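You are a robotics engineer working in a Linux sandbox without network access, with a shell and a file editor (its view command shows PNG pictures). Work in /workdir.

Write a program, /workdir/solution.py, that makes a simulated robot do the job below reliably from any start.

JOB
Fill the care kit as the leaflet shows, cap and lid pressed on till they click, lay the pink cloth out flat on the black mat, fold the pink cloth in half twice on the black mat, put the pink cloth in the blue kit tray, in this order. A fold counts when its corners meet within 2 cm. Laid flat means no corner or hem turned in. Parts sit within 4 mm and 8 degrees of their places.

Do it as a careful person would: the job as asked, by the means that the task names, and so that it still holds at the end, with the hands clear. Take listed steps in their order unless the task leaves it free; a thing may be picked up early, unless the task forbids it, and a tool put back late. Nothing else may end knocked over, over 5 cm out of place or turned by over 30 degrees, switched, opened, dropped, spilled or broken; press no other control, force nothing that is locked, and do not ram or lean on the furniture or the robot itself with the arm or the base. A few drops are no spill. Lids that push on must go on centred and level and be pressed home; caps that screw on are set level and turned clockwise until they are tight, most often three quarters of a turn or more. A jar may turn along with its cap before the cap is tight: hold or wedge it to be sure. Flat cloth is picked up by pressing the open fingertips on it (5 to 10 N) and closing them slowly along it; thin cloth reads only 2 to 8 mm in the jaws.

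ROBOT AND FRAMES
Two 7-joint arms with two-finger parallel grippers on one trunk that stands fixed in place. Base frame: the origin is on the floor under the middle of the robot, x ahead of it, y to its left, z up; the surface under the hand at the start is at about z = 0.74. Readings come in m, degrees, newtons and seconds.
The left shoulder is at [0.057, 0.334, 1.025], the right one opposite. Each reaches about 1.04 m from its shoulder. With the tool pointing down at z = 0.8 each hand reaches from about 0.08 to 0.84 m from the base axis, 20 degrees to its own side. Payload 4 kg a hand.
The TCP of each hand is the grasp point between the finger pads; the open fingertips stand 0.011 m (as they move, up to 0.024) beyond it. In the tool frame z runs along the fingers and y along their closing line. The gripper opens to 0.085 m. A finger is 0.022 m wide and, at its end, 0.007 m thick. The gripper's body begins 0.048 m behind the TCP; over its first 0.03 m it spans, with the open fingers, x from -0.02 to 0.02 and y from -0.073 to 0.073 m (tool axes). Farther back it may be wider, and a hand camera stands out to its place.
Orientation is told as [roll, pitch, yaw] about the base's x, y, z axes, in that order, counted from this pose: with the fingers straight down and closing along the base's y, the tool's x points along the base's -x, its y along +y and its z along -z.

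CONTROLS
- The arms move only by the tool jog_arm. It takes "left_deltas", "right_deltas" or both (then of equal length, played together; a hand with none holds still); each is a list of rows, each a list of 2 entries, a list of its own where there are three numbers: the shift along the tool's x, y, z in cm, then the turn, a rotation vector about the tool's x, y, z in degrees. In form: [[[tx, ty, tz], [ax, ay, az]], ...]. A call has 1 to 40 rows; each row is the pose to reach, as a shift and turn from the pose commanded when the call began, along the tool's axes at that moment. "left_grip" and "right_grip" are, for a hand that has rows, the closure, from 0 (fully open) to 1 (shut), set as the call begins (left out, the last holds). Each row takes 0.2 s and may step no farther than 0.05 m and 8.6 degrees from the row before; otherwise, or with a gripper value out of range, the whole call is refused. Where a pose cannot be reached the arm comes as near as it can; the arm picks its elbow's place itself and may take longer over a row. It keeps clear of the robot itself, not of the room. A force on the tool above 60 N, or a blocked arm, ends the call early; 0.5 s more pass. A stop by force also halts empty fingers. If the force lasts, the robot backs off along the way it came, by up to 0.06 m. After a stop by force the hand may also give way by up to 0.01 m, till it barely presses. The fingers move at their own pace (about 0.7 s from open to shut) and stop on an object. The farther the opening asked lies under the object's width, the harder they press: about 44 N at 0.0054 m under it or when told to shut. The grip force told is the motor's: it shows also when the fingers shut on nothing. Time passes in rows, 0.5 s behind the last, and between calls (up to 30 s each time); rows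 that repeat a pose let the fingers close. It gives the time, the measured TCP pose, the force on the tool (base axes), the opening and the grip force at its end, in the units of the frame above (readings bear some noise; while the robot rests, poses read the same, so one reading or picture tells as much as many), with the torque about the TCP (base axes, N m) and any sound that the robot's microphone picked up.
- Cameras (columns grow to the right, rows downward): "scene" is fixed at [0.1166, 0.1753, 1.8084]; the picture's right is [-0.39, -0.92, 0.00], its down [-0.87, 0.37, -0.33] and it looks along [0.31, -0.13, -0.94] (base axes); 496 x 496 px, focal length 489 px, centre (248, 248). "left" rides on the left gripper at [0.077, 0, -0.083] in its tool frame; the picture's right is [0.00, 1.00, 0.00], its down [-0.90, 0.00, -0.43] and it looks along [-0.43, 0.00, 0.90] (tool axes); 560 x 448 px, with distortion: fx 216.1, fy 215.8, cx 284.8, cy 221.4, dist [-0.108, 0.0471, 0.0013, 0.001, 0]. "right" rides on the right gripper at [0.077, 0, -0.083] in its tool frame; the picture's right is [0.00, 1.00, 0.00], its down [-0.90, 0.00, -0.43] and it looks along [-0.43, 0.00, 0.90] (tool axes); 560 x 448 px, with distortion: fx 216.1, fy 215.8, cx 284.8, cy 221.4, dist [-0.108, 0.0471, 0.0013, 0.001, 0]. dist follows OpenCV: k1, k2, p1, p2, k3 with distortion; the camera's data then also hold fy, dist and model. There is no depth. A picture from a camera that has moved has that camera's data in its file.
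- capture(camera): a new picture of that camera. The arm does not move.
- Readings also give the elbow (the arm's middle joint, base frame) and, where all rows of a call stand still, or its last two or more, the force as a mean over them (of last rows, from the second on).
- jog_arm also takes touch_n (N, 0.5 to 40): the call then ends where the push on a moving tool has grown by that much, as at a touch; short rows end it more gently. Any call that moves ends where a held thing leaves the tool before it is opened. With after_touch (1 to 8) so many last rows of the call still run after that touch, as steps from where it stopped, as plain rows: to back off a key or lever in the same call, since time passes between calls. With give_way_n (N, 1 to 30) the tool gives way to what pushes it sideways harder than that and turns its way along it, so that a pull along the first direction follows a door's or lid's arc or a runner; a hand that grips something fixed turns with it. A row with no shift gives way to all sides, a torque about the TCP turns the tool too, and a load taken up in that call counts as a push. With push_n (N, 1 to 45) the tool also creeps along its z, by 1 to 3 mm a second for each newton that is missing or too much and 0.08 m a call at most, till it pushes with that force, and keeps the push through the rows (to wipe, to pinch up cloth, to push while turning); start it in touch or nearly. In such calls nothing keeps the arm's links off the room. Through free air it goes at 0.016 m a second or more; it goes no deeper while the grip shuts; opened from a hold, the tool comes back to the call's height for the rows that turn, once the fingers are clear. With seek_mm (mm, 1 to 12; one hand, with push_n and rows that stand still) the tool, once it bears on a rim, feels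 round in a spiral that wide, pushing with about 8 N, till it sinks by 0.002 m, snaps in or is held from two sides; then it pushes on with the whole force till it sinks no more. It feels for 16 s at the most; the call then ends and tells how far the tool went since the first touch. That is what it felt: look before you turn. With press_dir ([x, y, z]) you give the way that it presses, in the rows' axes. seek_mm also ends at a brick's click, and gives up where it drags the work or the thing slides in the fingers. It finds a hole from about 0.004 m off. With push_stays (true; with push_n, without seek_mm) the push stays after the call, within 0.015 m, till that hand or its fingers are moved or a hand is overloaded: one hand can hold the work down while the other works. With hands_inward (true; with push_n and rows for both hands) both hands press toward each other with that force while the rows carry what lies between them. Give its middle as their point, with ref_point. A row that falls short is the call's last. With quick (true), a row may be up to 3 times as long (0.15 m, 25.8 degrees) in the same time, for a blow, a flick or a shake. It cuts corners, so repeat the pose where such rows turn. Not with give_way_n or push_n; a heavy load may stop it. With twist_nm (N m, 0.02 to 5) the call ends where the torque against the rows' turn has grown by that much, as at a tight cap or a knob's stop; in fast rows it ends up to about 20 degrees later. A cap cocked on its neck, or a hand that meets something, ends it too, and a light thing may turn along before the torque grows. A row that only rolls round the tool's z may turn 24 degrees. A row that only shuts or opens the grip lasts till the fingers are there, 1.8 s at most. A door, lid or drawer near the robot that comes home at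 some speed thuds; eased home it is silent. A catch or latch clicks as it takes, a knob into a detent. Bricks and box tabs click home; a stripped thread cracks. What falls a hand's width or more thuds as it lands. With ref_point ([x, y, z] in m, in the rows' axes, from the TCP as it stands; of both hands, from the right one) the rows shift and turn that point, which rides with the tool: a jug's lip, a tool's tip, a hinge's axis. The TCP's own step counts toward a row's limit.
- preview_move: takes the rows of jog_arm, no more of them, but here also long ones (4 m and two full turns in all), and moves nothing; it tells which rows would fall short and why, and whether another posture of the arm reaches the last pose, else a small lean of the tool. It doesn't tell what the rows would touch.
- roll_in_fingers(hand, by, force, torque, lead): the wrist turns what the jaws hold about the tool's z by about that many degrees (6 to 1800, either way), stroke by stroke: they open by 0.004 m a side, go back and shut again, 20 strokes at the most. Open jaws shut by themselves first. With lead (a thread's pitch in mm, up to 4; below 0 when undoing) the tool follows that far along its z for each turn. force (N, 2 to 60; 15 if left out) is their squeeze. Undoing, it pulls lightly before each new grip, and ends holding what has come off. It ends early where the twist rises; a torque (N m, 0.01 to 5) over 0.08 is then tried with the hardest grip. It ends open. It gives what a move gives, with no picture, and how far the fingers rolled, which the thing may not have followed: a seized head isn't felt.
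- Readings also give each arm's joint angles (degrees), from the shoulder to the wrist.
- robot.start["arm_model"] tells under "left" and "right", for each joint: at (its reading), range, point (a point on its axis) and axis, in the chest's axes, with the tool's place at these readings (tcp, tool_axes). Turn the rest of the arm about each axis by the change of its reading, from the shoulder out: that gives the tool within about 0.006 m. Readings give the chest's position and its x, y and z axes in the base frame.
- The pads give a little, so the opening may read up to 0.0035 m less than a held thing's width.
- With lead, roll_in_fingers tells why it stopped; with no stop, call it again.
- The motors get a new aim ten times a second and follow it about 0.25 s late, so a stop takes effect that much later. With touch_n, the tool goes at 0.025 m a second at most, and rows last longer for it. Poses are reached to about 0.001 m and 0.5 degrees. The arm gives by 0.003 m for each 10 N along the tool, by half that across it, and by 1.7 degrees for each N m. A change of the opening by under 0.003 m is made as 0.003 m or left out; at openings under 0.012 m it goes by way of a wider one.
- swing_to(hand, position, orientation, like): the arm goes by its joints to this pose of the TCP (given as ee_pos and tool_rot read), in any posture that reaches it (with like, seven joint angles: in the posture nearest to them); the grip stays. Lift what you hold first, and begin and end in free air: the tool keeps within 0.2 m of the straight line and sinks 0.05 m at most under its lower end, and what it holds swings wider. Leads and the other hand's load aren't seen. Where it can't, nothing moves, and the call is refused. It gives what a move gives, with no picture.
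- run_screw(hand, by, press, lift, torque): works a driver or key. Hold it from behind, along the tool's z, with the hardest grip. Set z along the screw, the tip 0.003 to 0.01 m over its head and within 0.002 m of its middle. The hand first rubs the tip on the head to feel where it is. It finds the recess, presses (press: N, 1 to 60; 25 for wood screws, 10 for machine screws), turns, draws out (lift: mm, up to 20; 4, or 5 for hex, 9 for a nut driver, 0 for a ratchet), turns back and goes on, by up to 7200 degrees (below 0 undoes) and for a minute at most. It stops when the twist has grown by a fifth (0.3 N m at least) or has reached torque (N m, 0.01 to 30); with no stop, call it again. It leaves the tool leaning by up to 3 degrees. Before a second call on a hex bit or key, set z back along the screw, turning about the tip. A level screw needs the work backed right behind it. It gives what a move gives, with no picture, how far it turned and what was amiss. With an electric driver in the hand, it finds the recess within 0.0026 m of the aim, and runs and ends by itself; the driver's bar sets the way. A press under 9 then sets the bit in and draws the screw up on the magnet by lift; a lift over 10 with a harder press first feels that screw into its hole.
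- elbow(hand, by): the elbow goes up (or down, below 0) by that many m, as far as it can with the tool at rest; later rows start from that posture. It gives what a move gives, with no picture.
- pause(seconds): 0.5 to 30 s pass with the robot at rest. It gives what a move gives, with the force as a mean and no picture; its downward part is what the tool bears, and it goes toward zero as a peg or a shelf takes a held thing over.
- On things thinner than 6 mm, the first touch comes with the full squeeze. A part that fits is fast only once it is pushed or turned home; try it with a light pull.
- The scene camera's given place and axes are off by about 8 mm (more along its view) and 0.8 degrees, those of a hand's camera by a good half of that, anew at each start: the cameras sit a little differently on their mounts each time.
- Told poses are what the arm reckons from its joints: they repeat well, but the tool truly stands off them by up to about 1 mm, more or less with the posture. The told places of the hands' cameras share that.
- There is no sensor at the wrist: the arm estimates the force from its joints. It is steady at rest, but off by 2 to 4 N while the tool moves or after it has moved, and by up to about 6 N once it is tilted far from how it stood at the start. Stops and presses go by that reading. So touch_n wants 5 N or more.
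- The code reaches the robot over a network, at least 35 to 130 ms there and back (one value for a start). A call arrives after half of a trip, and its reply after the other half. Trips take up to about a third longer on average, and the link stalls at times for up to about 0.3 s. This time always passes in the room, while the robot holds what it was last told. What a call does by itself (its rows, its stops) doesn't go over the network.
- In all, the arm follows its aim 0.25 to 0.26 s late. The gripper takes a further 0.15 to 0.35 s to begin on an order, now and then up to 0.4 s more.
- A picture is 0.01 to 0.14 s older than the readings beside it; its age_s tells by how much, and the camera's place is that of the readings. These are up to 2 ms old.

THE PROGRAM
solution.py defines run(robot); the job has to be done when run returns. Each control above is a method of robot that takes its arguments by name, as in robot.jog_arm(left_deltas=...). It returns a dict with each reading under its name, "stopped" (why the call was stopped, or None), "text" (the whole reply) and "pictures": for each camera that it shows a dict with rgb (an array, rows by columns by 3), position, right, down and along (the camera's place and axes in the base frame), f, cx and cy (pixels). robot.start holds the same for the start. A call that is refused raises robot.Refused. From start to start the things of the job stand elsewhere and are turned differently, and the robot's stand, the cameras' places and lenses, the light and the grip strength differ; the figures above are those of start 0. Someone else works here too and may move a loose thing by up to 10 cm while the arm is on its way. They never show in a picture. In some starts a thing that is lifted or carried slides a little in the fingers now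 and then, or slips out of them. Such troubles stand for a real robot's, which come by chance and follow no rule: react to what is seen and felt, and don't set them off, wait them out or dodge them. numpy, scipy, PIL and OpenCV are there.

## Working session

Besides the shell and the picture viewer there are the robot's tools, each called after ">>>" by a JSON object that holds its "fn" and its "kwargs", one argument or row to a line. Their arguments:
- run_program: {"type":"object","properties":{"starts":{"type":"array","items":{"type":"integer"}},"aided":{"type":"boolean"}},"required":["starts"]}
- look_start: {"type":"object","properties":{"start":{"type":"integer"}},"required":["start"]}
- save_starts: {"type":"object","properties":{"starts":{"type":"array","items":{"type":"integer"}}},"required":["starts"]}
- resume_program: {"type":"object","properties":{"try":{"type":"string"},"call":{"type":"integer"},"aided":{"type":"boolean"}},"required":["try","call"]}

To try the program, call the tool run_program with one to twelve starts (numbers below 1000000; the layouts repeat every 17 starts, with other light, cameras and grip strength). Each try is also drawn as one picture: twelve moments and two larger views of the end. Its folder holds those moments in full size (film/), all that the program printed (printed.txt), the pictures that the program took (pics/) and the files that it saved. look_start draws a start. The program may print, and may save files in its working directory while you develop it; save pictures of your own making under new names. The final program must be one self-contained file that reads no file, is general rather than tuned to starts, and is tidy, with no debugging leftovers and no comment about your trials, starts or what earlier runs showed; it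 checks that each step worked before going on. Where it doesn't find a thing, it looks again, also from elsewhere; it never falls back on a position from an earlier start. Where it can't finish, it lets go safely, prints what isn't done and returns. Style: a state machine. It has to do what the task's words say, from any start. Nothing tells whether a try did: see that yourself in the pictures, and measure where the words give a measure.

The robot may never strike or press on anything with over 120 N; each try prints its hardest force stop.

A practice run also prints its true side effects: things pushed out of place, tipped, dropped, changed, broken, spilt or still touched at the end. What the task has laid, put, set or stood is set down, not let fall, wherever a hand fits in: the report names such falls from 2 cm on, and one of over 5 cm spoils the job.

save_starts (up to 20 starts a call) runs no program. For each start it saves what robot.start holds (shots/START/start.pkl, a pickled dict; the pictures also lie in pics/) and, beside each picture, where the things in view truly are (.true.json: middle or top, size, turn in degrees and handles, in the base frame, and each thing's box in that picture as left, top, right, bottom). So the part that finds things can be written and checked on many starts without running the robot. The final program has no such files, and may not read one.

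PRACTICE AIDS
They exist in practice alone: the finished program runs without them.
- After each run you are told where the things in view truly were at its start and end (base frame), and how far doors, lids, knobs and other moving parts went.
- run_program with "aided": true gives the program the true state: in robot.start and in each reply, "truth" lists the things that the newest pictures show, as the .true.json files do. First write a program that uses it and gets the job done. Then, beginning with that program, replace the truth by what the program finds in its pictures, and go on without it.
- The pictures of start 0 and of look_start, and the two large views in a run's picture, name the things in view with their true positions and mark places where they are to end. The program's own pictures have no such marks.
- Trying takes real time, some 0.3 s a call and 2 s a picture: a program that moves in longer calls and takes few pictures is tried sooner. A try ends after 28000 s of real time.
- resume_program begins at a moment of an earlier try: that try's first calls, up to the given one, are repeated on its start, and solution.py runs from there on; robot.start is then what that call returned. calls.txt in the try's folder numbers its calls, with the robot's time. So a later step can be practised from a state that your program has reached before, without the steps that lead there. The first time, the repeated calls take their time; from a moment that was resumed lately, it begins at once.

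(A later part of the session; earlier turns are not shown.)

View /workdir/v/m.png

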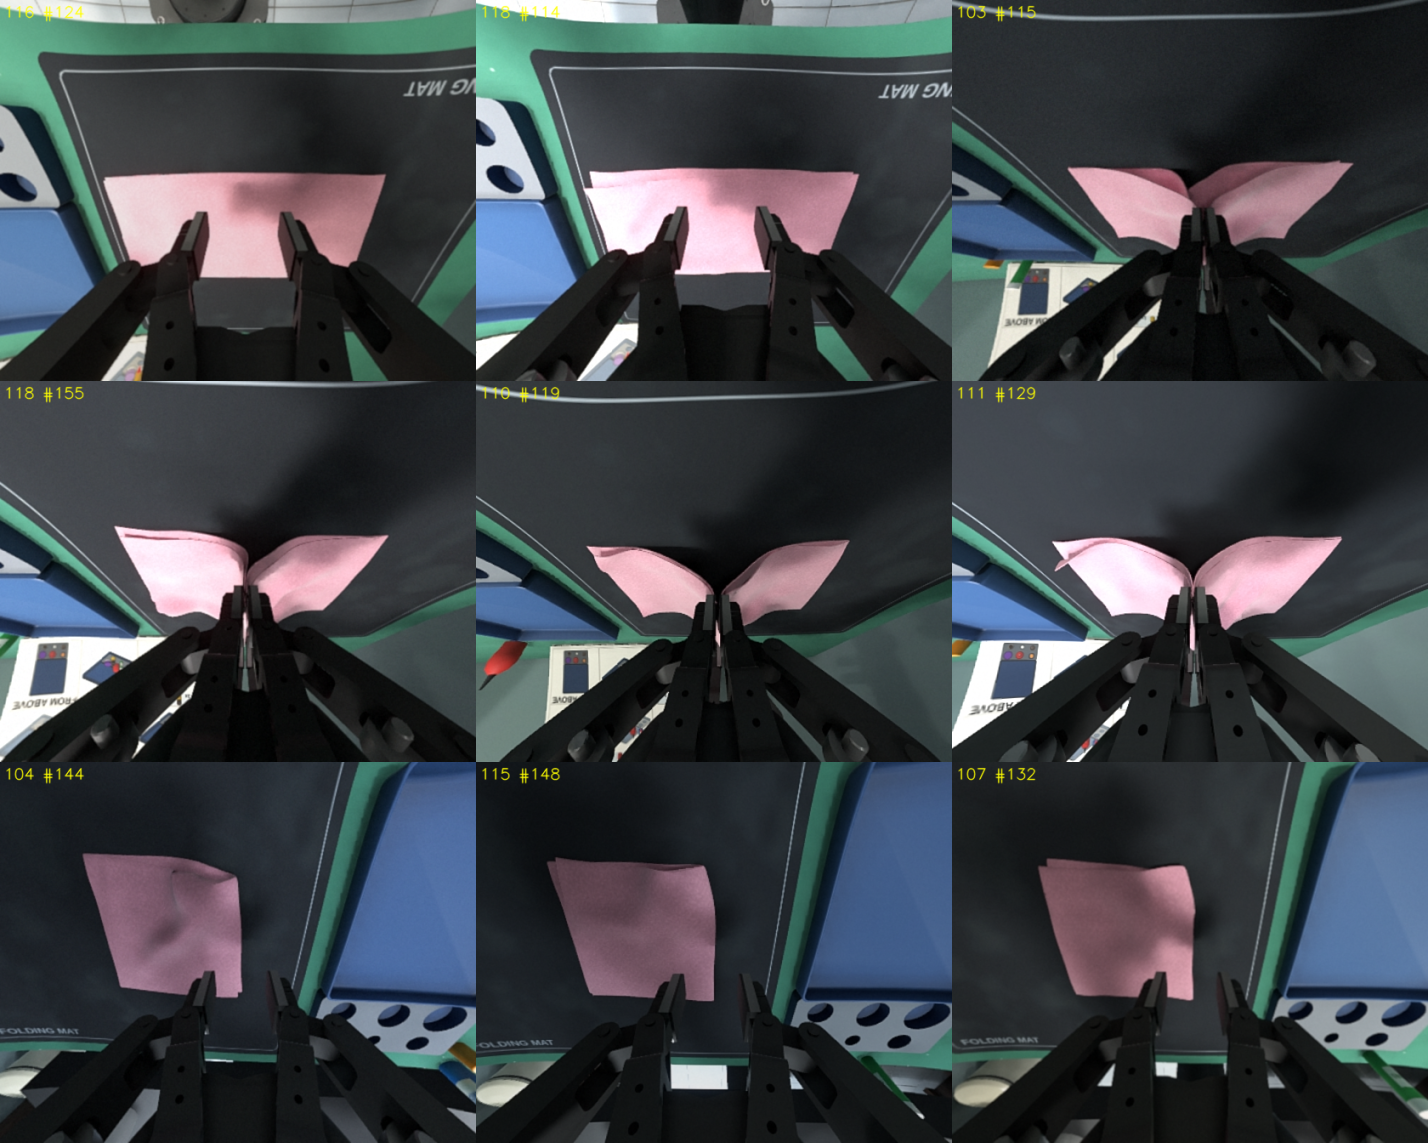

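```bash
cd /workdir; wc -l src/*.py; cat src/00_head.py src/10_hands.py src/20_view.py
```

```text
   91 src/00_head.py
  195 src/10_hands.py
  161 src/20_view.py
  182 src/30_kitsee.py
  246 src/40_cloth.py
  273 src/50_job.py
  263 src/60_clothmoves.py
  276 src/61_clothjob.py
   14 src/90_run.py
 1701 total
"""Fills the care kit, then lays the pink cloth flat, folds it twice and puts it in the tray.

The job is a state machine (class Job). Every state looks before it acts and looks again
afterwards; what it sees decides which state comes next. Lengths are in m, angles in degrees.
"""
import itertools
import math
from contextlib import suppress
from dataclasses import dataclass, replace
from functools import cached_property
from typing import NamedTuple

import cv2
import numpy as np
from scipy.ndimage import distance_transform_edt, gaussian_filter1d, map_coordinates
from scipy.optimize import least_squares
from scipy.spatial.transform import Rotation

TABLE = 0.74
UP = np.array([0.0, 0.0, 1.0])
SHOULDER = {'left': np.array([0.06, 0.33, 1.025]), 'right': np.array([0.06, -0.33, 1.025])}
CAMERA_ON_TOOL = np.array([0.077, 0.0, -0.083])
FULL_OPENING = 0.085


# ---------------------------------------------------------------------------- geometry

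def norm(v):
    return np.linalg.norm(v, axis=-1)


def unit(v):
    return v / norm(v)[..., None]


def bearing(v):
    return math.degrees(math.atan2(v[1], v[0]))


def towards(angle):
    return np.array([math.cos(math.radians(angle)), math.sin(math.radians(angle)), 0.0])


def wrap(angle):
    return (angle + 180) % 360 - 180


def at(point, z):
    return np.array([point[0], point[1], z], float)


def spin(angle):
    c, s, _ = towards(angle)
    return np.array([[c, -s, 0], [s, c, 0], [0, 0, 1]])


def ring(count):
    """Level unit vectors all the way round."""
    return np.array([towards(360 * k / count) for k in range(count)])


def grid(half, step):
    """Level offsets that cover a square, row by row."""
    ticks = np.arange(-half, half + step / 2, step)
    return np.stack(np.meshgrid(ticks, ticks, [0.0], indexing='ij'), -1).reshape(-1, 3)


def square(values):
    """Values that belong to a grid, as an image."""
    return values.reshape(2 * (math.isqrt(len(values)),) + values.shape[1:])


def ramp(value, zero, one):
    """0 at zero, 1 at one, a straight line between them."""
    return np.clip((value - zero) / (one - zero), 0, 1)


@dataclass(frozen=True, eq=False)
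class Place:
    """Where a flat thing lies and how it is turned."""
    origin: np.ndarray
    turn: float = 0.0

    def world(self, local):
        return self.origin + np.asarray(local) @ spin(self.turn).T

    def local(self, point):
        return (point - self.origin) @ spin(self.turn)

    def way(self, angle):
        return towards(self.turn + angle)


# ---------------------------------------------------------------------------- hands

SHORT = 'the hand fell short'


class Interrupted(Exception):
    """A move did not get where it should: something was in the way, or left the fingers."""


class GiveUp(Exception):
    """The job cannot be finished."""


def tip_length(opening):
    """How far the fingertips stand beyond the grasp point."""
    return 0.0245 - 0.0135 * (opening / FULL_OPENING) ** 3


def hand_pieces(opening):
    """Points all over each piece of the hand (fingers, body, wrist, camera), in the tool's axes."""
    gap, tip = opening / 2, tip_length(opening)
    boxes = [((-0.011, 0.011), (gap, gap + 0.008), (-0.016, tip)),
             ((-0.012, 0.012), (gap, gap + 0.018), (-0.026, -0.012)),
             ((-0.020, 0.020), (gap * 0.8, gap + 0.032), (-0.048, -0.026)),
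             ((-0.020, 0.020), (0, 0.073), (-0.080, -0.048)),
             ((-0.040, 0.040), (0, 0.060), (-0.200, -0.080)),
             ((0.040, 0.100), (0, 0.030), (-0.120, -0.066))]
    halves = [np.array(list(itertools.product(*(np.linspace(low, high, 2 + int((high - low) / 0.014))
                                                for low, high in box)))) for box in boxes]
    return [half * [1, side, 1] for half in halves for side in (1, -1)]


@dataclass(frozen=True, eq=False)
class Pose:
    """A hand's grasp point. Its camera stands out toward heading and the fingers close across that;
    pitch leans the fingers toward the heading, roll to the left of it."""
    point: np.ndarray
    heading: float = 0.0
    pitch: float = 0.0
    roll: float = 0.0

    @property
    def angles(self):
        return np.array([self.heading, self.pitch, self.roll])

    @property
    def axes(self):
        turn = Rotation.from_euler('xyz', [self.roll, -self.pitch, self.heading], degrees=True)
        return turn.as_matrix() * [1, -1, -1]

    @property
    def tip(self):
        return self.point + self.axes[:, 2] * tip_length(0)

    def shifted(self, shift):
        return replace(self, point=self.point + shift)

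    def at_least(self, z):
        return self.shifted(UP * max(0, z - self.point[2]))

    def holding(self, on_tool, point):
        """The same attitude, with the point on_tool (in the tool's axes) at point."""
        return replace(self, point=point - self.axes @ on_tool)

    def blend(self, other, share):
        return Pose(self.point + (other.point - self.point) * share,
                    *(self.angles + (other.angles - self.angles) * share))


def azimuth(hand, point):
    return bearing(point - SHOULDER[hand])


def within_arm(hand, pose):
    return 0.28 < norm(pose.point - 0.31 * pose.axes[:, 2] - SHOULDER[hand]) < 0.712


def reachable(hand, pose):
    return within_arm(hand, pose) and abs(pose.heading - azimuth(hand, pose.point)) <= 135


LEANS = sorted(itertools.product(range(-60, 61, 3), repeat=2), key=lambda lean: math.hypot(*lean))
FINGERTIPS = np.array([0, 0, tip_length(0)])


def reaching(hand, pose, pivot=FINGERTIPS):
    """The pose, leant about pivot (in the tool's axes) by no more than the arm needs."""
    point = pose.point + pose.axes @ pivot
    poses = (replace(pose, pitch=pose.pitch + p, roll=pose.roll + r).holding(pivot, point) for p, r in LEANS)
    return next((leant for leant in poses if within_arm(hand, leant)), pose)


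def tips_at(point, heading, pitch=0.0):
    return Pose(point, heading, pitch).holding(FINGERTIPS, point)


class Hands:
    """Both arms, moved in base coordinates."""

    def __init__(self, robot):
        self.robot = robot
        self.reading = robot.start
        self.mounts = {hand: np.zeros(6) for hand in SHOULDER}
        self.pose = {hand: self.measured(hand) for hand in SHOULDER}  # as last commanded

    def measured(self, hand):
        point = np.array(self.reading[hand + '_ee_pos'], float)
        roll, pitch, yaw = self.reading[hand + '_tool_rot']
        ahead = azimuth(hand, point)
        return Pose(point, ahead + wrap(yaw + 180 - ahead), pitch, -roll)

    def track(self, hand, aim):
        """Keeps the commanded pose, and lets the readings slowly correct it."""
        now = self.measured(hand)
        close = norm(now.point - aim.point) < 0.002 and norm(now.angles - aim.angles) < 1.2
        self.pose[hand] = aim.blend(now, 0.2) if close else now

    def opening(self, hand):
        return self.reading[hand + '_gripper_width']

    def look(self, hand):
        picture = self.robot.capture(camera=hand)['pictures'][hand]
        return View(picture, self.measured(hand), self.opening(hand), self.mounts[hand])

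    def heard_click(self):
        return any(word in self.reading['text'].partition('heard')[2] for word in ('snap', 'click'))

    def play(self, paths, opening=None, **options):
        """Runs a list of poses for each hand, one a row. Returns why it stopped early, or None."""
        for first in range(0, len(next(iter(paths.values()))), 40):
            call = {}
            for hand, path in paths.items():
                now = self.pose[hand]
                call[hand + '_deltas'] = [[((pose.point - now.point) @ now.axes * 100).tolist(),
                                           Rotation.from_matrix(now.axes.T @ pose.axes).as_rotvec(degrees=True).tolist()]
                                          for pose in path[first:first + 40]]
                if opening is not None:
                    call[hand + '_grip'] = float(np.clip(1 - opening / FULL_OPENING, 0, 1))
            self.reading = self.robot.jog_arm(**call, **options)
            for hand, path in paths.items():
                aim = path[first:first + 40][-1]
                self.track(hand, aim)
                if self.reading['stopped'] or norm(self.pose[hand].point - aim.point) > 0.008 and 'push_n' not in options:
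                    return self.reading['stopped'] or SHORT
        return None

    def paths(self, ways, step):
        """Straight lines through each hand's waypoints, cut into rows that keep the hands in step."""
        ways = {hand: [self.pose[hand], *way] for hand, way in ways.items()}
        paths = {hand: [] for hand in ways}
        for k in range(1, len(next(iter(ways.values())))):
            rows = max(math.ceil(max(norm(way[k].point - way[k - 1].point) / step,
                                     norm(way[k].angles - way[k - 1].angles) / 7.2, 0.01)) for way in ways.values())
            for hand, way in ways.items():
                paths[hand] += [way[k - 1].blend(way[k], (row + 1) / rows) for row in range(rows)]
        return paths

    def move(self, step=0.04, opening=None, **ways):
        """Moves through free air; a hand is given a pose or a list of them."""
        paths = self.paths({hand: [reaching(hand, pose) for pose in (way if isinstance(way, list) else [way])]
                            for hand, way in ways.items()}, step)
        stopped = self.play({hand: path + path[-1:] for hand, path in paths.items()}, opening)
        if stopped == SHORT:  # after a press the arm's aim lies deeper than its readings
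            stopped = self.play(self.paths({hand: path[-1:] for hand, path in paths.items()}, step), opening)
        if stopped:
            raise Interrupted(stopped)

    def feel(self, hand, pose, force=6):
        """Moves slowly toward pose; tells whether the hand met something on the way."""
        return bool(self.play(self.paths({hand: [pose]}, 0.004), touch_n=force))

    def press(self, hand, force, rows, opening=None, **options):
        """Presses straight down through the rows: a list of poses, or a number of rows to stand still for."""
        now = self.pose[hand]
        path = [now] * rows if isinstance(rows, int) else rows
        return self.play({hand: path}, opening, push_n=force, press_dir=(-UP @ now.axes).tolist(), **options)

    def bear_down(self, paths, opening=None):
        """Aims the hands at poses within the table, so that the arms' give sets the force on it."""
        self.play(paths, opening)
        if not self.reading['stopped']:
            self.pose.update({hand: path[-1] for hand, path in paths.items()})

    def set_opening(self, opening, *hands):
        self.play({hand: [self.pose[hand]] for hand in hands}, opening)

    def swing(self, hand, pose):
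        """Goes to pose by the joints, elbow up and the wrist in the middle of its range."""
        sign, ahead = (1 if hand == 'right' else -1), azimuth(hand, pose.point)
        self.reading = self.robot.swing_to(
            hand=hand, position=pose.point.tolist(), orientation=[-pose.roll, pose.pitch, wrap(pose.heading + 180)],
            like=[sign * ahead, 0, 0, 105, 0, 55, sign * (pose.heading - ahead)])
        self.track(hand, pose)


# ---------------------------------------------------------------------------- pictures

TABLE_COLOUR = np.array([77.0, 145.0, 123.0])
COLOURS = ('table', 'tray', 'grey', 'white', 'dark', 'red', 'orange', 'brown', 'yellow', 'green',
           'blue', 'purple')


def sort_colours(rgb):
    """How well each pixel fits each of COLOURS, with the green table as the white balance."""
    red, green, blue = np.moveaxis(rgb, -1, 0)
    table = rgb[(green > 1.4 * red) & (green > 0.98 * blue) & (green > 50)]
    gain = TABLE_COLOUR / np.median(table, 0) if len(table) > 500 else 1.0
    balanced = (cv2.GaussianBlur(rgb, (0, 0), 0.6) * gain / 255).astype(np.float32)
    hue, sat, value = np.moveaxis(cv2.cvtColor(balanced, cv2.COLOR_RGB2HSV), -1, 0)

    def tint(middle, half, least):
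        return ramp(np.abs(wrap(hue - middle)), half + 8, half) * ramp(sat, least - 0.12, least)

    pale = ramp(sat, 0.36, 0.24)
    glare = np.maximum(tint(42, 20, 0.2), pale) * ramp(value, 0.55, 0.7)
    return np.stack([
        tint(161, 7, 0.33), tint(217, 10, 0.36), pale * ramp(value, 0.22, 0.32),
        pale * ramp(value, 0.36, 0.52), np.maximum(ramp(value, 0.2, 0.13), pale * ramp(value, 0.5, 0.4)),
        tint(0, 9, 0.55), np.maximum(tint(33, 14, 0.3) * ramp(value, 0.4, 0.55), glare), tint(27, 15, 0.42),
        tint(60, 12, 0.5), tint(134, 11, 0.5), tint(212, 10, 0.62), tint(270, 15, 0.28)], -1)


class View:
    """A picture by the camera of the hand at pose. mount (a turn and a shift) corrects the camera's place."""

    def __init__(self, picture, pose, opening, mount):
        self.rgb = picture['rgb'].astype(np.float32)
        self.told_origin = pose.point + pose.axes @ CAMERA_ON_TOOL
        self.told_axes = Rotation.from_matrix(
            np.array([picture['right'], picture['down'], picture['along']]).T).as_matrix()
        self.focal = np.array([picture['f'], picture.get('fy', picture['f'])])
        self.centre = np.array([picture['cx'], picture['cy']]) - 0.5
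        self.dist = np.array(picture.get('dist', np.zeros(5)), float)
        self.remount(mount)
        self.colours = sort_colours(self.rgb)
        hidden = np.pad(np.zeros(np.subtract(self.rgb.shape[:2], 2), np.uint8), 1, constant_values=1)
        for piece in hand_pieces(opening)[:8]:
            pixels = self.project(pose.point + piece @ pose.axes.T)
            cv2.fillConvexPoly(hidden, cv2.convexHull(pixels.astype(np.int32)), 1)
        self.free = cv2.dilate(hidden, np.ones((9, 9))) == 0

    def remount(self, mount):
        self.axes = self.told_axes @ Rotation.from_rotvec(mount[:3]).as_matrix()
        self.origin = self.told_origin + self.told_axes @ mount[3:]

    def project(self, points):
        local = (points - self.origin) @ self.axes
        depth = np.maximum(local[..., 2], 1e-3)
        x, y = local[..., 0] / depth, local[..., 1] / depth
        k1, k2, p1, p2, k3 = self.dist
        r2 = np.minimum(x * x + y * y, 6.0)
        gain = 1 + r2 * (k1 + r2 * (k2 + r2 * k3))
        bent = np.stack([x * gain + 2 * p1 * x * y + p2 * (r2 + 2 * x * x),
                         y * gain + 2 * p2 * x * y + p1 * (r2 + 2 * y * y)], -1)
        return bent * self.focal + self.centre

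    def pixels(self, points):
        u, v = np.moveaxis(np.rint(self.project(points).clip(-1, 1e4)).astype(int), -1, 0)
        return v.clip(0, self.rgb.shape[0] - 1), u.clip(0, self.rgb.shape[1] - 1)

    def shows(self, points):
        return self.free[self.pixels(points)]

    def sample(self, image, points):
        pixels = np.moveaxis(self.project(points)[..., ::-1], -1, 0)
        return map_coordinates(image, pixels, order=1, mode='nearest')

    def colour_at(self, points, colour):
        """How well the points fit a colour, given by its name or by one number for each point."""
        return self.colours[(*self.pixels(points), COLOURS.index(colour) if isinstance(colour, str) else colour)]

    def edges(self, image, points, normals, span):
        """For each point: how far along its normal the image rises most steeply, and by how much."""
        step = 0.0002
        offsets = np.arange(-span - 0.002, span + 0.002, step)
        profile = self.sample(image, points[:, None] + offsets[:, None] * normals[:, None])
        slope = gaussian_filter1d(profile, 3.0, axis=1, order=1, mode='nearest')
        peak = slope[:, 10:-10].argmax(1) + 10
        before, top, after = (slope[np.arange(len(points)), peak + k] for k in (-1, 0, 1))
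        fine = np.clip(0.5 * (before - after) / np.minimum(before - 2 * top + after, -1e-9), -1, 1)
        clear = (top >= before) & (top >= after) & self.shows(points)
        return offsets[peak] + step * fine, top * clear


def opened(mask, size):
    """The mask without what is thinner than size."""
    return cv2.morphologyEx(mask.astype(np.uint8), cv2.MORPH_OPEN, np.ones((size, size))) > 0


def largest(mask):
    """The mask's largest connected patch."""
    count, labels, stats, _ = cv2.connectedComponentsWithStats(mask.astype(np.uint8))
    return labels == 1 + stats[1:, cv2.CC_STAT_AREA].argmax() if count > 1 else mask


def spot_rectangle(view, colour, z, least_area):
    """The middle, the sides and the turn of the largest patch of this colour at height z, or None."""
    cells = at(view.origin, z) + grid(0.5, 0.005)
    patch = cells[largest(opened(square(view.shows(cells) & (view.colour_at(cells, colour) > 0.5)), 7)).ravel()]
    return cv2.minAreaRect(patch[:, :2].astype(np.float32)) if len(patch) * 0.005 ** 2 > least_area else None


@dataclass(frozen=True, eq=False)
class Outline:
    """Points on a thing's edges, in its own frame; the normals lead to where shade(rgb) is higher."""
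    points: np.ndarray
    normals: np.ndarray
    shade: np.ndarray


def rectangle(low, high, z):
    """Points on a rectangle's sides, clear of its corners, and their outward normals."""
    points, normals = [], []
    for along, across in ((0, 1), (1, 0)):
        for side, sign in ((low, -1), (high, 1)):
            for t in np.linspace(low[along] + 0.015, high[along] - 0.015, 24):
                points.append(np.eye(3)[along] * t + np.eye(3)[across] * side[across] + UP * z)
                normals.append(np.eye(3)[across] * sign)
    return np.array(points), np.array(normals)


def align(outline, place, views, mount=None):
    """Moves place till the outline lies on the edges in the views; corrects mount too if given.

    Returns the place, the mount and the share of the outline in view that found its edge.
    """
    def placed(x):
        return Place(at(x[:2], place.origin[2]), math.degrees(x[2]))

    def misfits(x):
        moved = placed(x).world(outline.points)
        found = [] if mount is None else [x[3:6] / 0.03, x[6:] / 0.02]
        for view, (keep, pixels, across) in zip(views, seen):
            if mount is not None:
                view.remount(x[3:])
            found.append(((view.project(moved[keep]) - pixels) * across).sum(1))
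        return np.concatenate(found)

    x = np.r_[place.origin[:2], math.radians(place.turn), [] if mount is None else mount]
    for span in (0.014, 0.008, 0.004, 0.002, 0.002):
        points, normals = placed(x).world(outline.points), outline.normals @ spin(placed(x).turn).T
        seen = []
        for view in views:
            offsets, strength = view.edges(view.rgb @ outline.shade, points, normals, span)
            keep = strength > 0.35
            edge = (points + offsets[:, None] * normals)[keep]
            pixels = view.project(edge)
            tangent = unit(view.project(edge + 0.001 * np.cross(UP, normals[keep])) - pixels)
            seen.append((keep, pixels, tangent[:, ::-1] * [1, -1]))
        if sum(keep.sum() for keep, _, _ in seen) < 30:
            return place, mount, 0.0
        x = least_squares(misfits, x, loss='cauchy', f_scale=150 * span, x_scale=0.001).x
    good = (np.abs(misfits(x)) < 0.8).sum() / sum(view.shows(points).sum() for view in views)
    return placed(x), x[3:], good
```

```bash
cd /workdir; cat src/60_clothmoves.py
```

```text
@dataclass(frozen=True)
class Grip:
    """A way to pinch cloth: the open fingertips press on it and gather a ridge as they close."""
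    opening: float
    outside: float  # how far beyond the given point the outer finger starts
    roll: float  # lowers the outer finger to the mat while the inner one stands on the cloth
    follow: float  # 0.5 keeps the inner finger in its place while they close, 0 their middle


RIDGE = Grip(0.047, 0.0235, 0.0, 0.0)  # astride a line to fold along
HEM = Grip(0.044, 0.003, 0.5, 0.5)
FOLD = Grip(0.036, 0.014, 1.5, 0.5)  # turns a folded edge up against the inner finger, which pins the layers


@dataclass(frozen=True, eq=False)
class Hold:
    """A pinch: the open hand's pose on the cloth, and the way from its outer finger to its inner one."""
    pose: Pose
    inward: np.ndarray
    grip: Grip
    cost: float = 0.0
    turn: float = 0.0  # what the hand has to turn by to line the held hem up
    level: float = TABLE  # the height of the fingertips when they bear on the cloth

    def closed_to(self, opening, z):
        """The pose for this opening, with the fingertips at height z."""
        pose, grip = self.pose, self.grip
        spot = pose.point + pose.axes[:, 2] * tip_length(grip.opening) + self.inward * (grip.opening - opening) * grip.follow
        roll = grip.roll * np.sign(self.inward @ towards(pose.heading + 90))
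        return fingertips_on(at(spot, z), pose.heading, pose.pitch, roll, opening)


def astride(hand, point, inward, pitch, level=TABLE):
    """The hold that gathers a ridge from point on inward. The hand leans about the fingertips' edges at point."""
    ahead = azimuth(hand, point)
    heading = ahead + wrap(bearing(-inward) - ahead)
    middle = at(point + inward * 0.011 * towards(pitch)[0], TABLE)
    return Hold(fingertips_on(middle, heading, pitch, 0, RIDGE.opening), towards(heading + 90), RIDGE, level=level)


def hands_apart(left, right):
    """Can both hands take these poses without meeting, or one of them being under the other arm?"""
    body = np.vstack(hand_pieces(HEM.opening))[::3]
    one, other = (pose.point + body @ pose.axes.T for pose in (left, right))
    return norm(one[:, None] - other).min() > 0.07 and all(
        norm(np.linspace(SHOULDER[hand], own.point, 20)[:, :2] - beside.point[:2]).min() > 0.14
        for hand, own, beside in (('left', left, right), ('right', right, left)))


class ClothMoves(Machine):
    """What the hands can do with cloth. The left hand does the looking and the dragging."""

    def __init__(self, hands):
        super().__init__(hands)
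        self.mat = self.room = self.shape = None

    def look_at_cloth(self, z, *likely):
        """Looks at the likely spots (in the mat's frame), then from elsewhere till the cloth is all in view."""
        best = None
        for x, y in (*likely, (0, 0), (0.1, 0.12), (0.3, 0.1), (0, -0.3), (0.1, 0.3), (-0.15, 0)):
            beyond = max(0, x - 0.14)
            pose = lookout('left', self.mat.world([x - beyond, y, 0]), 0.42, pitch=8 + 120 * beyond)
            view = self.look_from('left', pose, FULL_OPENING)
            shape, whole = cloth_shape(view, self.mat.world([x, y, 0]), self.room, z)
            if shape and (whole or best is None or shape.area > best.area):
                best = shape
            if whole:
                break
        if best is None:
            raise GiveUp('the cloth is nowhere to be seen')
        self.shape = best
        return best

    def hover(self, hand, pose, opening):
        """Brings the hand over the cloth, a hand's width short of pose."""
        now, above = self.hands.pose[hand], pose.shifted(UP * 0.02 - pose.axes[:, 2] * 0.05)
        high = above.at_least(OVER_PARTS + 0.04)
        self.hands.move(**{hand: [high if now.point[2] > OVER_PARTS else now, above]}, opening=opening)

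    # ---- dragging

    def sliding_way(self, start, end):
        """Poses that take the left fingertips from start to end, or None."""
        points = np.linspace(at(start, TABLE), at(end, TABLE), 2 + int(norm(end - start) / 0.1))
        ahead, ways = azimuth('left', points.mean(0)), []
        for turn in (0, 45, -45, 90, -90):
            way = [self.room.touching('left', point, ahead + turn) for point in points]
            if all(way):
                ways.append((max(norm(pose.angles[1:]) for pose in way) + abs(turn) / 5, way))
                if ways[-1][0] < 20:
                    break
        return min(ways, key=lambda option: option[0])[1] if ways else None

    def slide(self, way, run_up):
        """Draws the cloth's top layer along with the shut left fingertips, through the given poses.
        They skim over it along run_up before they land."""
        first = way[0].shifted(-run_up)
        self.hover('left', first, 0.0)
        self.hands.move(left=first.shifted(UP * 0.014), step=0.02)
        landing = [first.shifted(UP * 0.007), first.shifted(UP * 0.004), way[0].shifted(UP * 0.003)]
        self.hands.bear_down(self.hands.paths({'left': landing + [pose.shifted(-UP * 0.0012) for pose in way[:1] + way + way[-1:]]}, 0.01))
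        self.hands.move(left=way[-1].shifted(UP * 0.04))

    # ---- pinching

    def holds_at(self, hand, point, inward, grip, slacks=(0,)):
        """The pinches that the hand can make at point, closing along inward or turned from it by one of the slacks."""
        for flip, slack in itertools.product((90, -90), slacks):
            closing = spin(slack) @ inward
            spot = at(point + closing * (grip.opening / 2 - grip.outside - 0.011 * abs(towards(slack)[1])), TABLE)
            ahead = azimuth(hand, spot)
            heading = ahead + wrap(bearing(closing) + flip - ahead)
            pose = self.room.touching(hand, spot, heading, grip.opening, level=True, most=45)
            if pose:
                yield Hold(pose, closing, grip, abs(slack) / 15 + (pose.pitch / 30) ** 2 + abs(heading - ahead) / 200)

    def best_hold(self, hand, point, inward, grip):
        return min(self.holds_at(hand, point, inward, grip), key=lambda hold: hold.cost, default=None)

    def approach(self, holds):
        """Brings the hands over their holds. Tells whether the cloth still lies where it was seen."""
        for hand, hold in holds.items():
            self.hover(hand, hold.pose, hold.grip.opening)
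        return self.shape.lies_in(self.hands.look(hand))

    def bear_down(self, holds, opening, depths, shut=False):
        self.hands.bear_down({hand: [hold.closed_to(opening, hold.level - depth) for depth in depths]
                              for hand, hold in holds.items()}, 0.0 if shut else opening)

    def land(self, holds):
        """Presses the hovering fingertips on the cloth. Returns the holds with the heights that they met it at."""
        opening = max(hold.grip.opening for hold in holds.values())
        self.hands.move(**{hand: hold.closed_to(opening, TABLE + 0.016) for hand, hold in holds.items()})
        self.bear_down(holds, opening, (-0.009, -0.003, 0.002, 0.005, 0.005))
        return {hand: replace(hold, level=TABLE + (self.hands.measured(hand).point - hold.closed_to(opening, TABLE).point)[2])
                for hand, hold in holds.items()}

    def gather(self, holds):
        """Shuts the landed fingers step by step. Tells whether all hands hold cloth."""
        for opening in np.arange(0.012, max(map(self.hands.opening, holds)) - 0.002, 0.006)[::-1]:
            self.bear_down(holds, opening, [0.004])
        self.bear_down(holds, 0.004, [0.002] * 3, shut=True)
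        self.bear_down(holds, 0.004, [-0.003] * 2, shut=True)
        return self.holding(*holds)

    def stand_on_lower_hem(self, hem, back):
        """Fingertips only draw the layer that they stand on. So the hovering right hand slides the upper of two layers
        back from their hem, then leans till the fingertips' outer edges stand on the lower one. Returns that hold."""
        def hem_now():
            points = hem + np.linspace(-0.016, 0.016, 11)[:, None] * np.cross(UP, back)
            return hem - back * (hem_shift(self.hands.look('right'), points, -back) or 0)

        hem = hem_now()
        edge = hem - back * 0.005
        hold = self.land({'right': astride('right', edge, back, 2)})['right']
        self.bear_down({'right': hold}, RIDGE.opening, [0.0005])
        for _ in range(6):  # the lower layer may slide along for a while
            if (edge - hem) @ back < 0.0025:
                edge = hem + back * 0.0037
                self.bear_down({'right': astride('right', edge, back, 2, hold.level)}, RIDGE.opening, [0.0005] * 3)
                hem = hem_now()
        leaning = [astride('right', edge, back, pitch, hold.level - 0.0012) for pitch in (2, -4, -10, -16, -22, -28, -28)]
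        self.hands.bear_down({'right': [hold.closed_to(RIDGE.opening, hold.level - 0.004) for hold in leaning]})
        return leaning[-1]

    def draw_taut(self, hold, back):
        """The right hand strokes its ridge's upper layer out to the hem again. Tells whether it then holds the ridge."""
        stroke = [(11, 7), (22, 7), (22, 2), (22, -1), (22, -1), (17, -1), (11, -1), (6, -1), (6, -1), (6, 2), (6, 5), (1, 5), (1, 4)]
        for opening, steps in ((0.0135, [(0, 4)] * 3), (0.0135, stroke), (0.0, [(1, 4)] * 4)):  # mm back and up
            self.hands.bear_down({'right': [hold.closed_to(opening, hold.level + z / 1000).shifted(back * x / 1000)
                                            for x, z in steps]}, opening)
        return self.holding('right')

    def spread(self, holds):
        """Undoes a pinch: the fingertips stroke the ridge flat as they open."""
        for opening in (0.014, 0.026, 0.038):
            self.bear_down(holds, opening, [0.001])
        self.let_go(*holds)

    def holding(self, *hands):
        return all(self.hands.opening(hand) > 0.001 for hand in hands)

    def carry(self, stations, step):
        self.hands.move(**{hand: [station[hand] for station in stations] for hand in stations[0]}, step=step)

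    def let_go(self, *hands, wipe=np.zeros(3)):
        """Opens the hands a little, strokes the cloth along wipe and lifts them off; the right one goes to rest."""
        poses = {hand: self.hands.pose[hand] for hand in hands}
        self.hands.play({hand: [pose] * 2 for hand, pose in poses.items()}, max(0.03, *map(self.hands.opening, hands)))
        for shift, step in ((wipe, 0.008), (wipe + UP * 0.055, 0.015)):
            self.hands.move(**{hand: pose.shifted(shift) for hand, pose in poses.items()}, step=step)
        if 'right' in hands:
            now = self.hands.pose['right']
            self.hands.move(right=[now.shifted([-0.03, -0.04, 0.09]), REST['right']])

    # ---- hanging it up and laying it down

    def raise_ridge(self, height):
        self.carry([{hand: fingertips_on(at(pose.tip, TABLE + height), pose.heading, pose.pitch, 0, 0)
                     for hand, pose in self.hands.pose.items()}], 0.012)

    def leaves_cloth_at(self, point):
        """Does the right hand see a layer lying at point, under the ridge that it has raised?"""
        view, points = self.hands.look('right'), at(point, TABLE) + grid(0.004, 0.002)
        return is_pink(view.rgb[view.pixels(points)]).mean() > 0.6

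    def trail(self, end, onward, run, wipe):
        """Lifts the ridge that both hands hold till the halves hang together, and lays them down behind it.

        On its way down the ridge travels onward by run, which unrolls corners that meet the mat the wrong way round.
        It comes to rest across that way, with its middle at end.
        """
        def station(middle, height, share=1.0):
            turn = share * wrap(2 * (bearing(poses['left'].tip - poses['right'].tip) - bearing(onward) - 90)) / -2
            return {hand: fingertips_on(at(middle + spin(turn) @ (pose.tip - start) * 0.995, TABLE + height),
                                        pose.heading + turn, pose.pitch, 0, 0) for hand, pose in poses.items()}

        poses = dict(self.hands.pose)
        start = (poses['left'].tip + poses['right'].tip) / 2
        self.carry([station(start, 0.165, 0), station(end - onward * run, 0.165)], 0.02)
        self.carry([station(end - onward * run * left, height)
                    for left, height in ((0.93, 0.128), (0.74, 0.112), (0.45, 0.07), (0.115, 0.02), (0, 0.006))], 0.015)
        self.let_go(*poses, wipe=onward * wipe)

    def corner_holds(self, hand, tip, way):
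        """The pinches near a tip, on the hem that leads (way) to the other hand."""
        sign = 1 if hand == 'left' else -1
        spots = [azimuth(hand, self.mat.world([x, 0.1 * sign, 0])) for x in (-0.2, 0.12)]
        point, along, stray = self.shape.edge(tip, way, 0.04)
        turn = wrap(-90 * sign - bearing(along))
        for hold in self.holds_at(hand, point, np.cross(UP, along) * way, HEM, (0, 15, -15)):
            if all(abs(hold.pose.heading + turn - spot) < 135 for spot in spots):
                yield replace(hold, turn=turn, cost=hold.cost + 6 * ramp(stray, 0.002, 0.008))

    def pair_holds(self, first, second):
        """Holds for the left hand at a tip and for the right at the next one counterclockwise, or None."""
        pairs = itertools.product(self.corner_holds('left', first, 1), self.corner_holds('right', second, -1))
        for left, right in sorted(pairs, key=lambda pair: pair[0].cost + pair[1].cost):
            if first.point[1] > second.point[1] - 0.05 and hands_apart(left.pose, right.pose):
                return {'left': left, 'right': right}

    def shake_out(self, holds):
        """Lifts the cloth by a hem, pulls that taut and lays the cloth down away from the robot."""
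        def station(middle, gap, share=1.0):
            across = towards(90 + (1 - share) * (bearing(left - right) - 90))
            return {hand: tips_at(middle + side * gap / 2 * across, holds[hand].pose.heading + share * holds[hand].turn)
                    for hand, side in (('left', 1), ('right', -1))}

        if not self.approach(holds) or not self.gather(self.land(holds)):
            return self.let_go(*holds)
        left, right = (self.hands.pose[hand].tip for hand in ('left', 'right'))
        gap, top = norm(left - right), self.mat.world([-0.1, -0.015, 0])
        self.carry([station(at((left + right) / 2 * (1 - share) + top * share, TABLE + z), gap, share)
                    for share, z in ((0, 0.04), (0.25, 0.15), (0.5, 0.23), (0.75, 0.3), (1, 0.32))], 0.035)
        self.hands.feel('left', self.hands.pose['left'].shifted(towards(90) * max(0.01, 0.29 - gap)), 5)
        if not self.holding(*holds):
            raise Interrupted('the cloth slipped')
        gap = norm(self.hands.pose['left'].tip - self.hands.pose['right'].tip) - 0.008
        self.carry([station(self.mat.world([x, -0.015, z]), gap)
                    for x, z in ((-0.2, 0.31), (-0.2, 0.26), (-0.08, 0.13), (0.05, 0.03), (0.085, 0.005))], 0.025)
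        self.let_go(*holds, wipe=towards(0) * 0.035)
```

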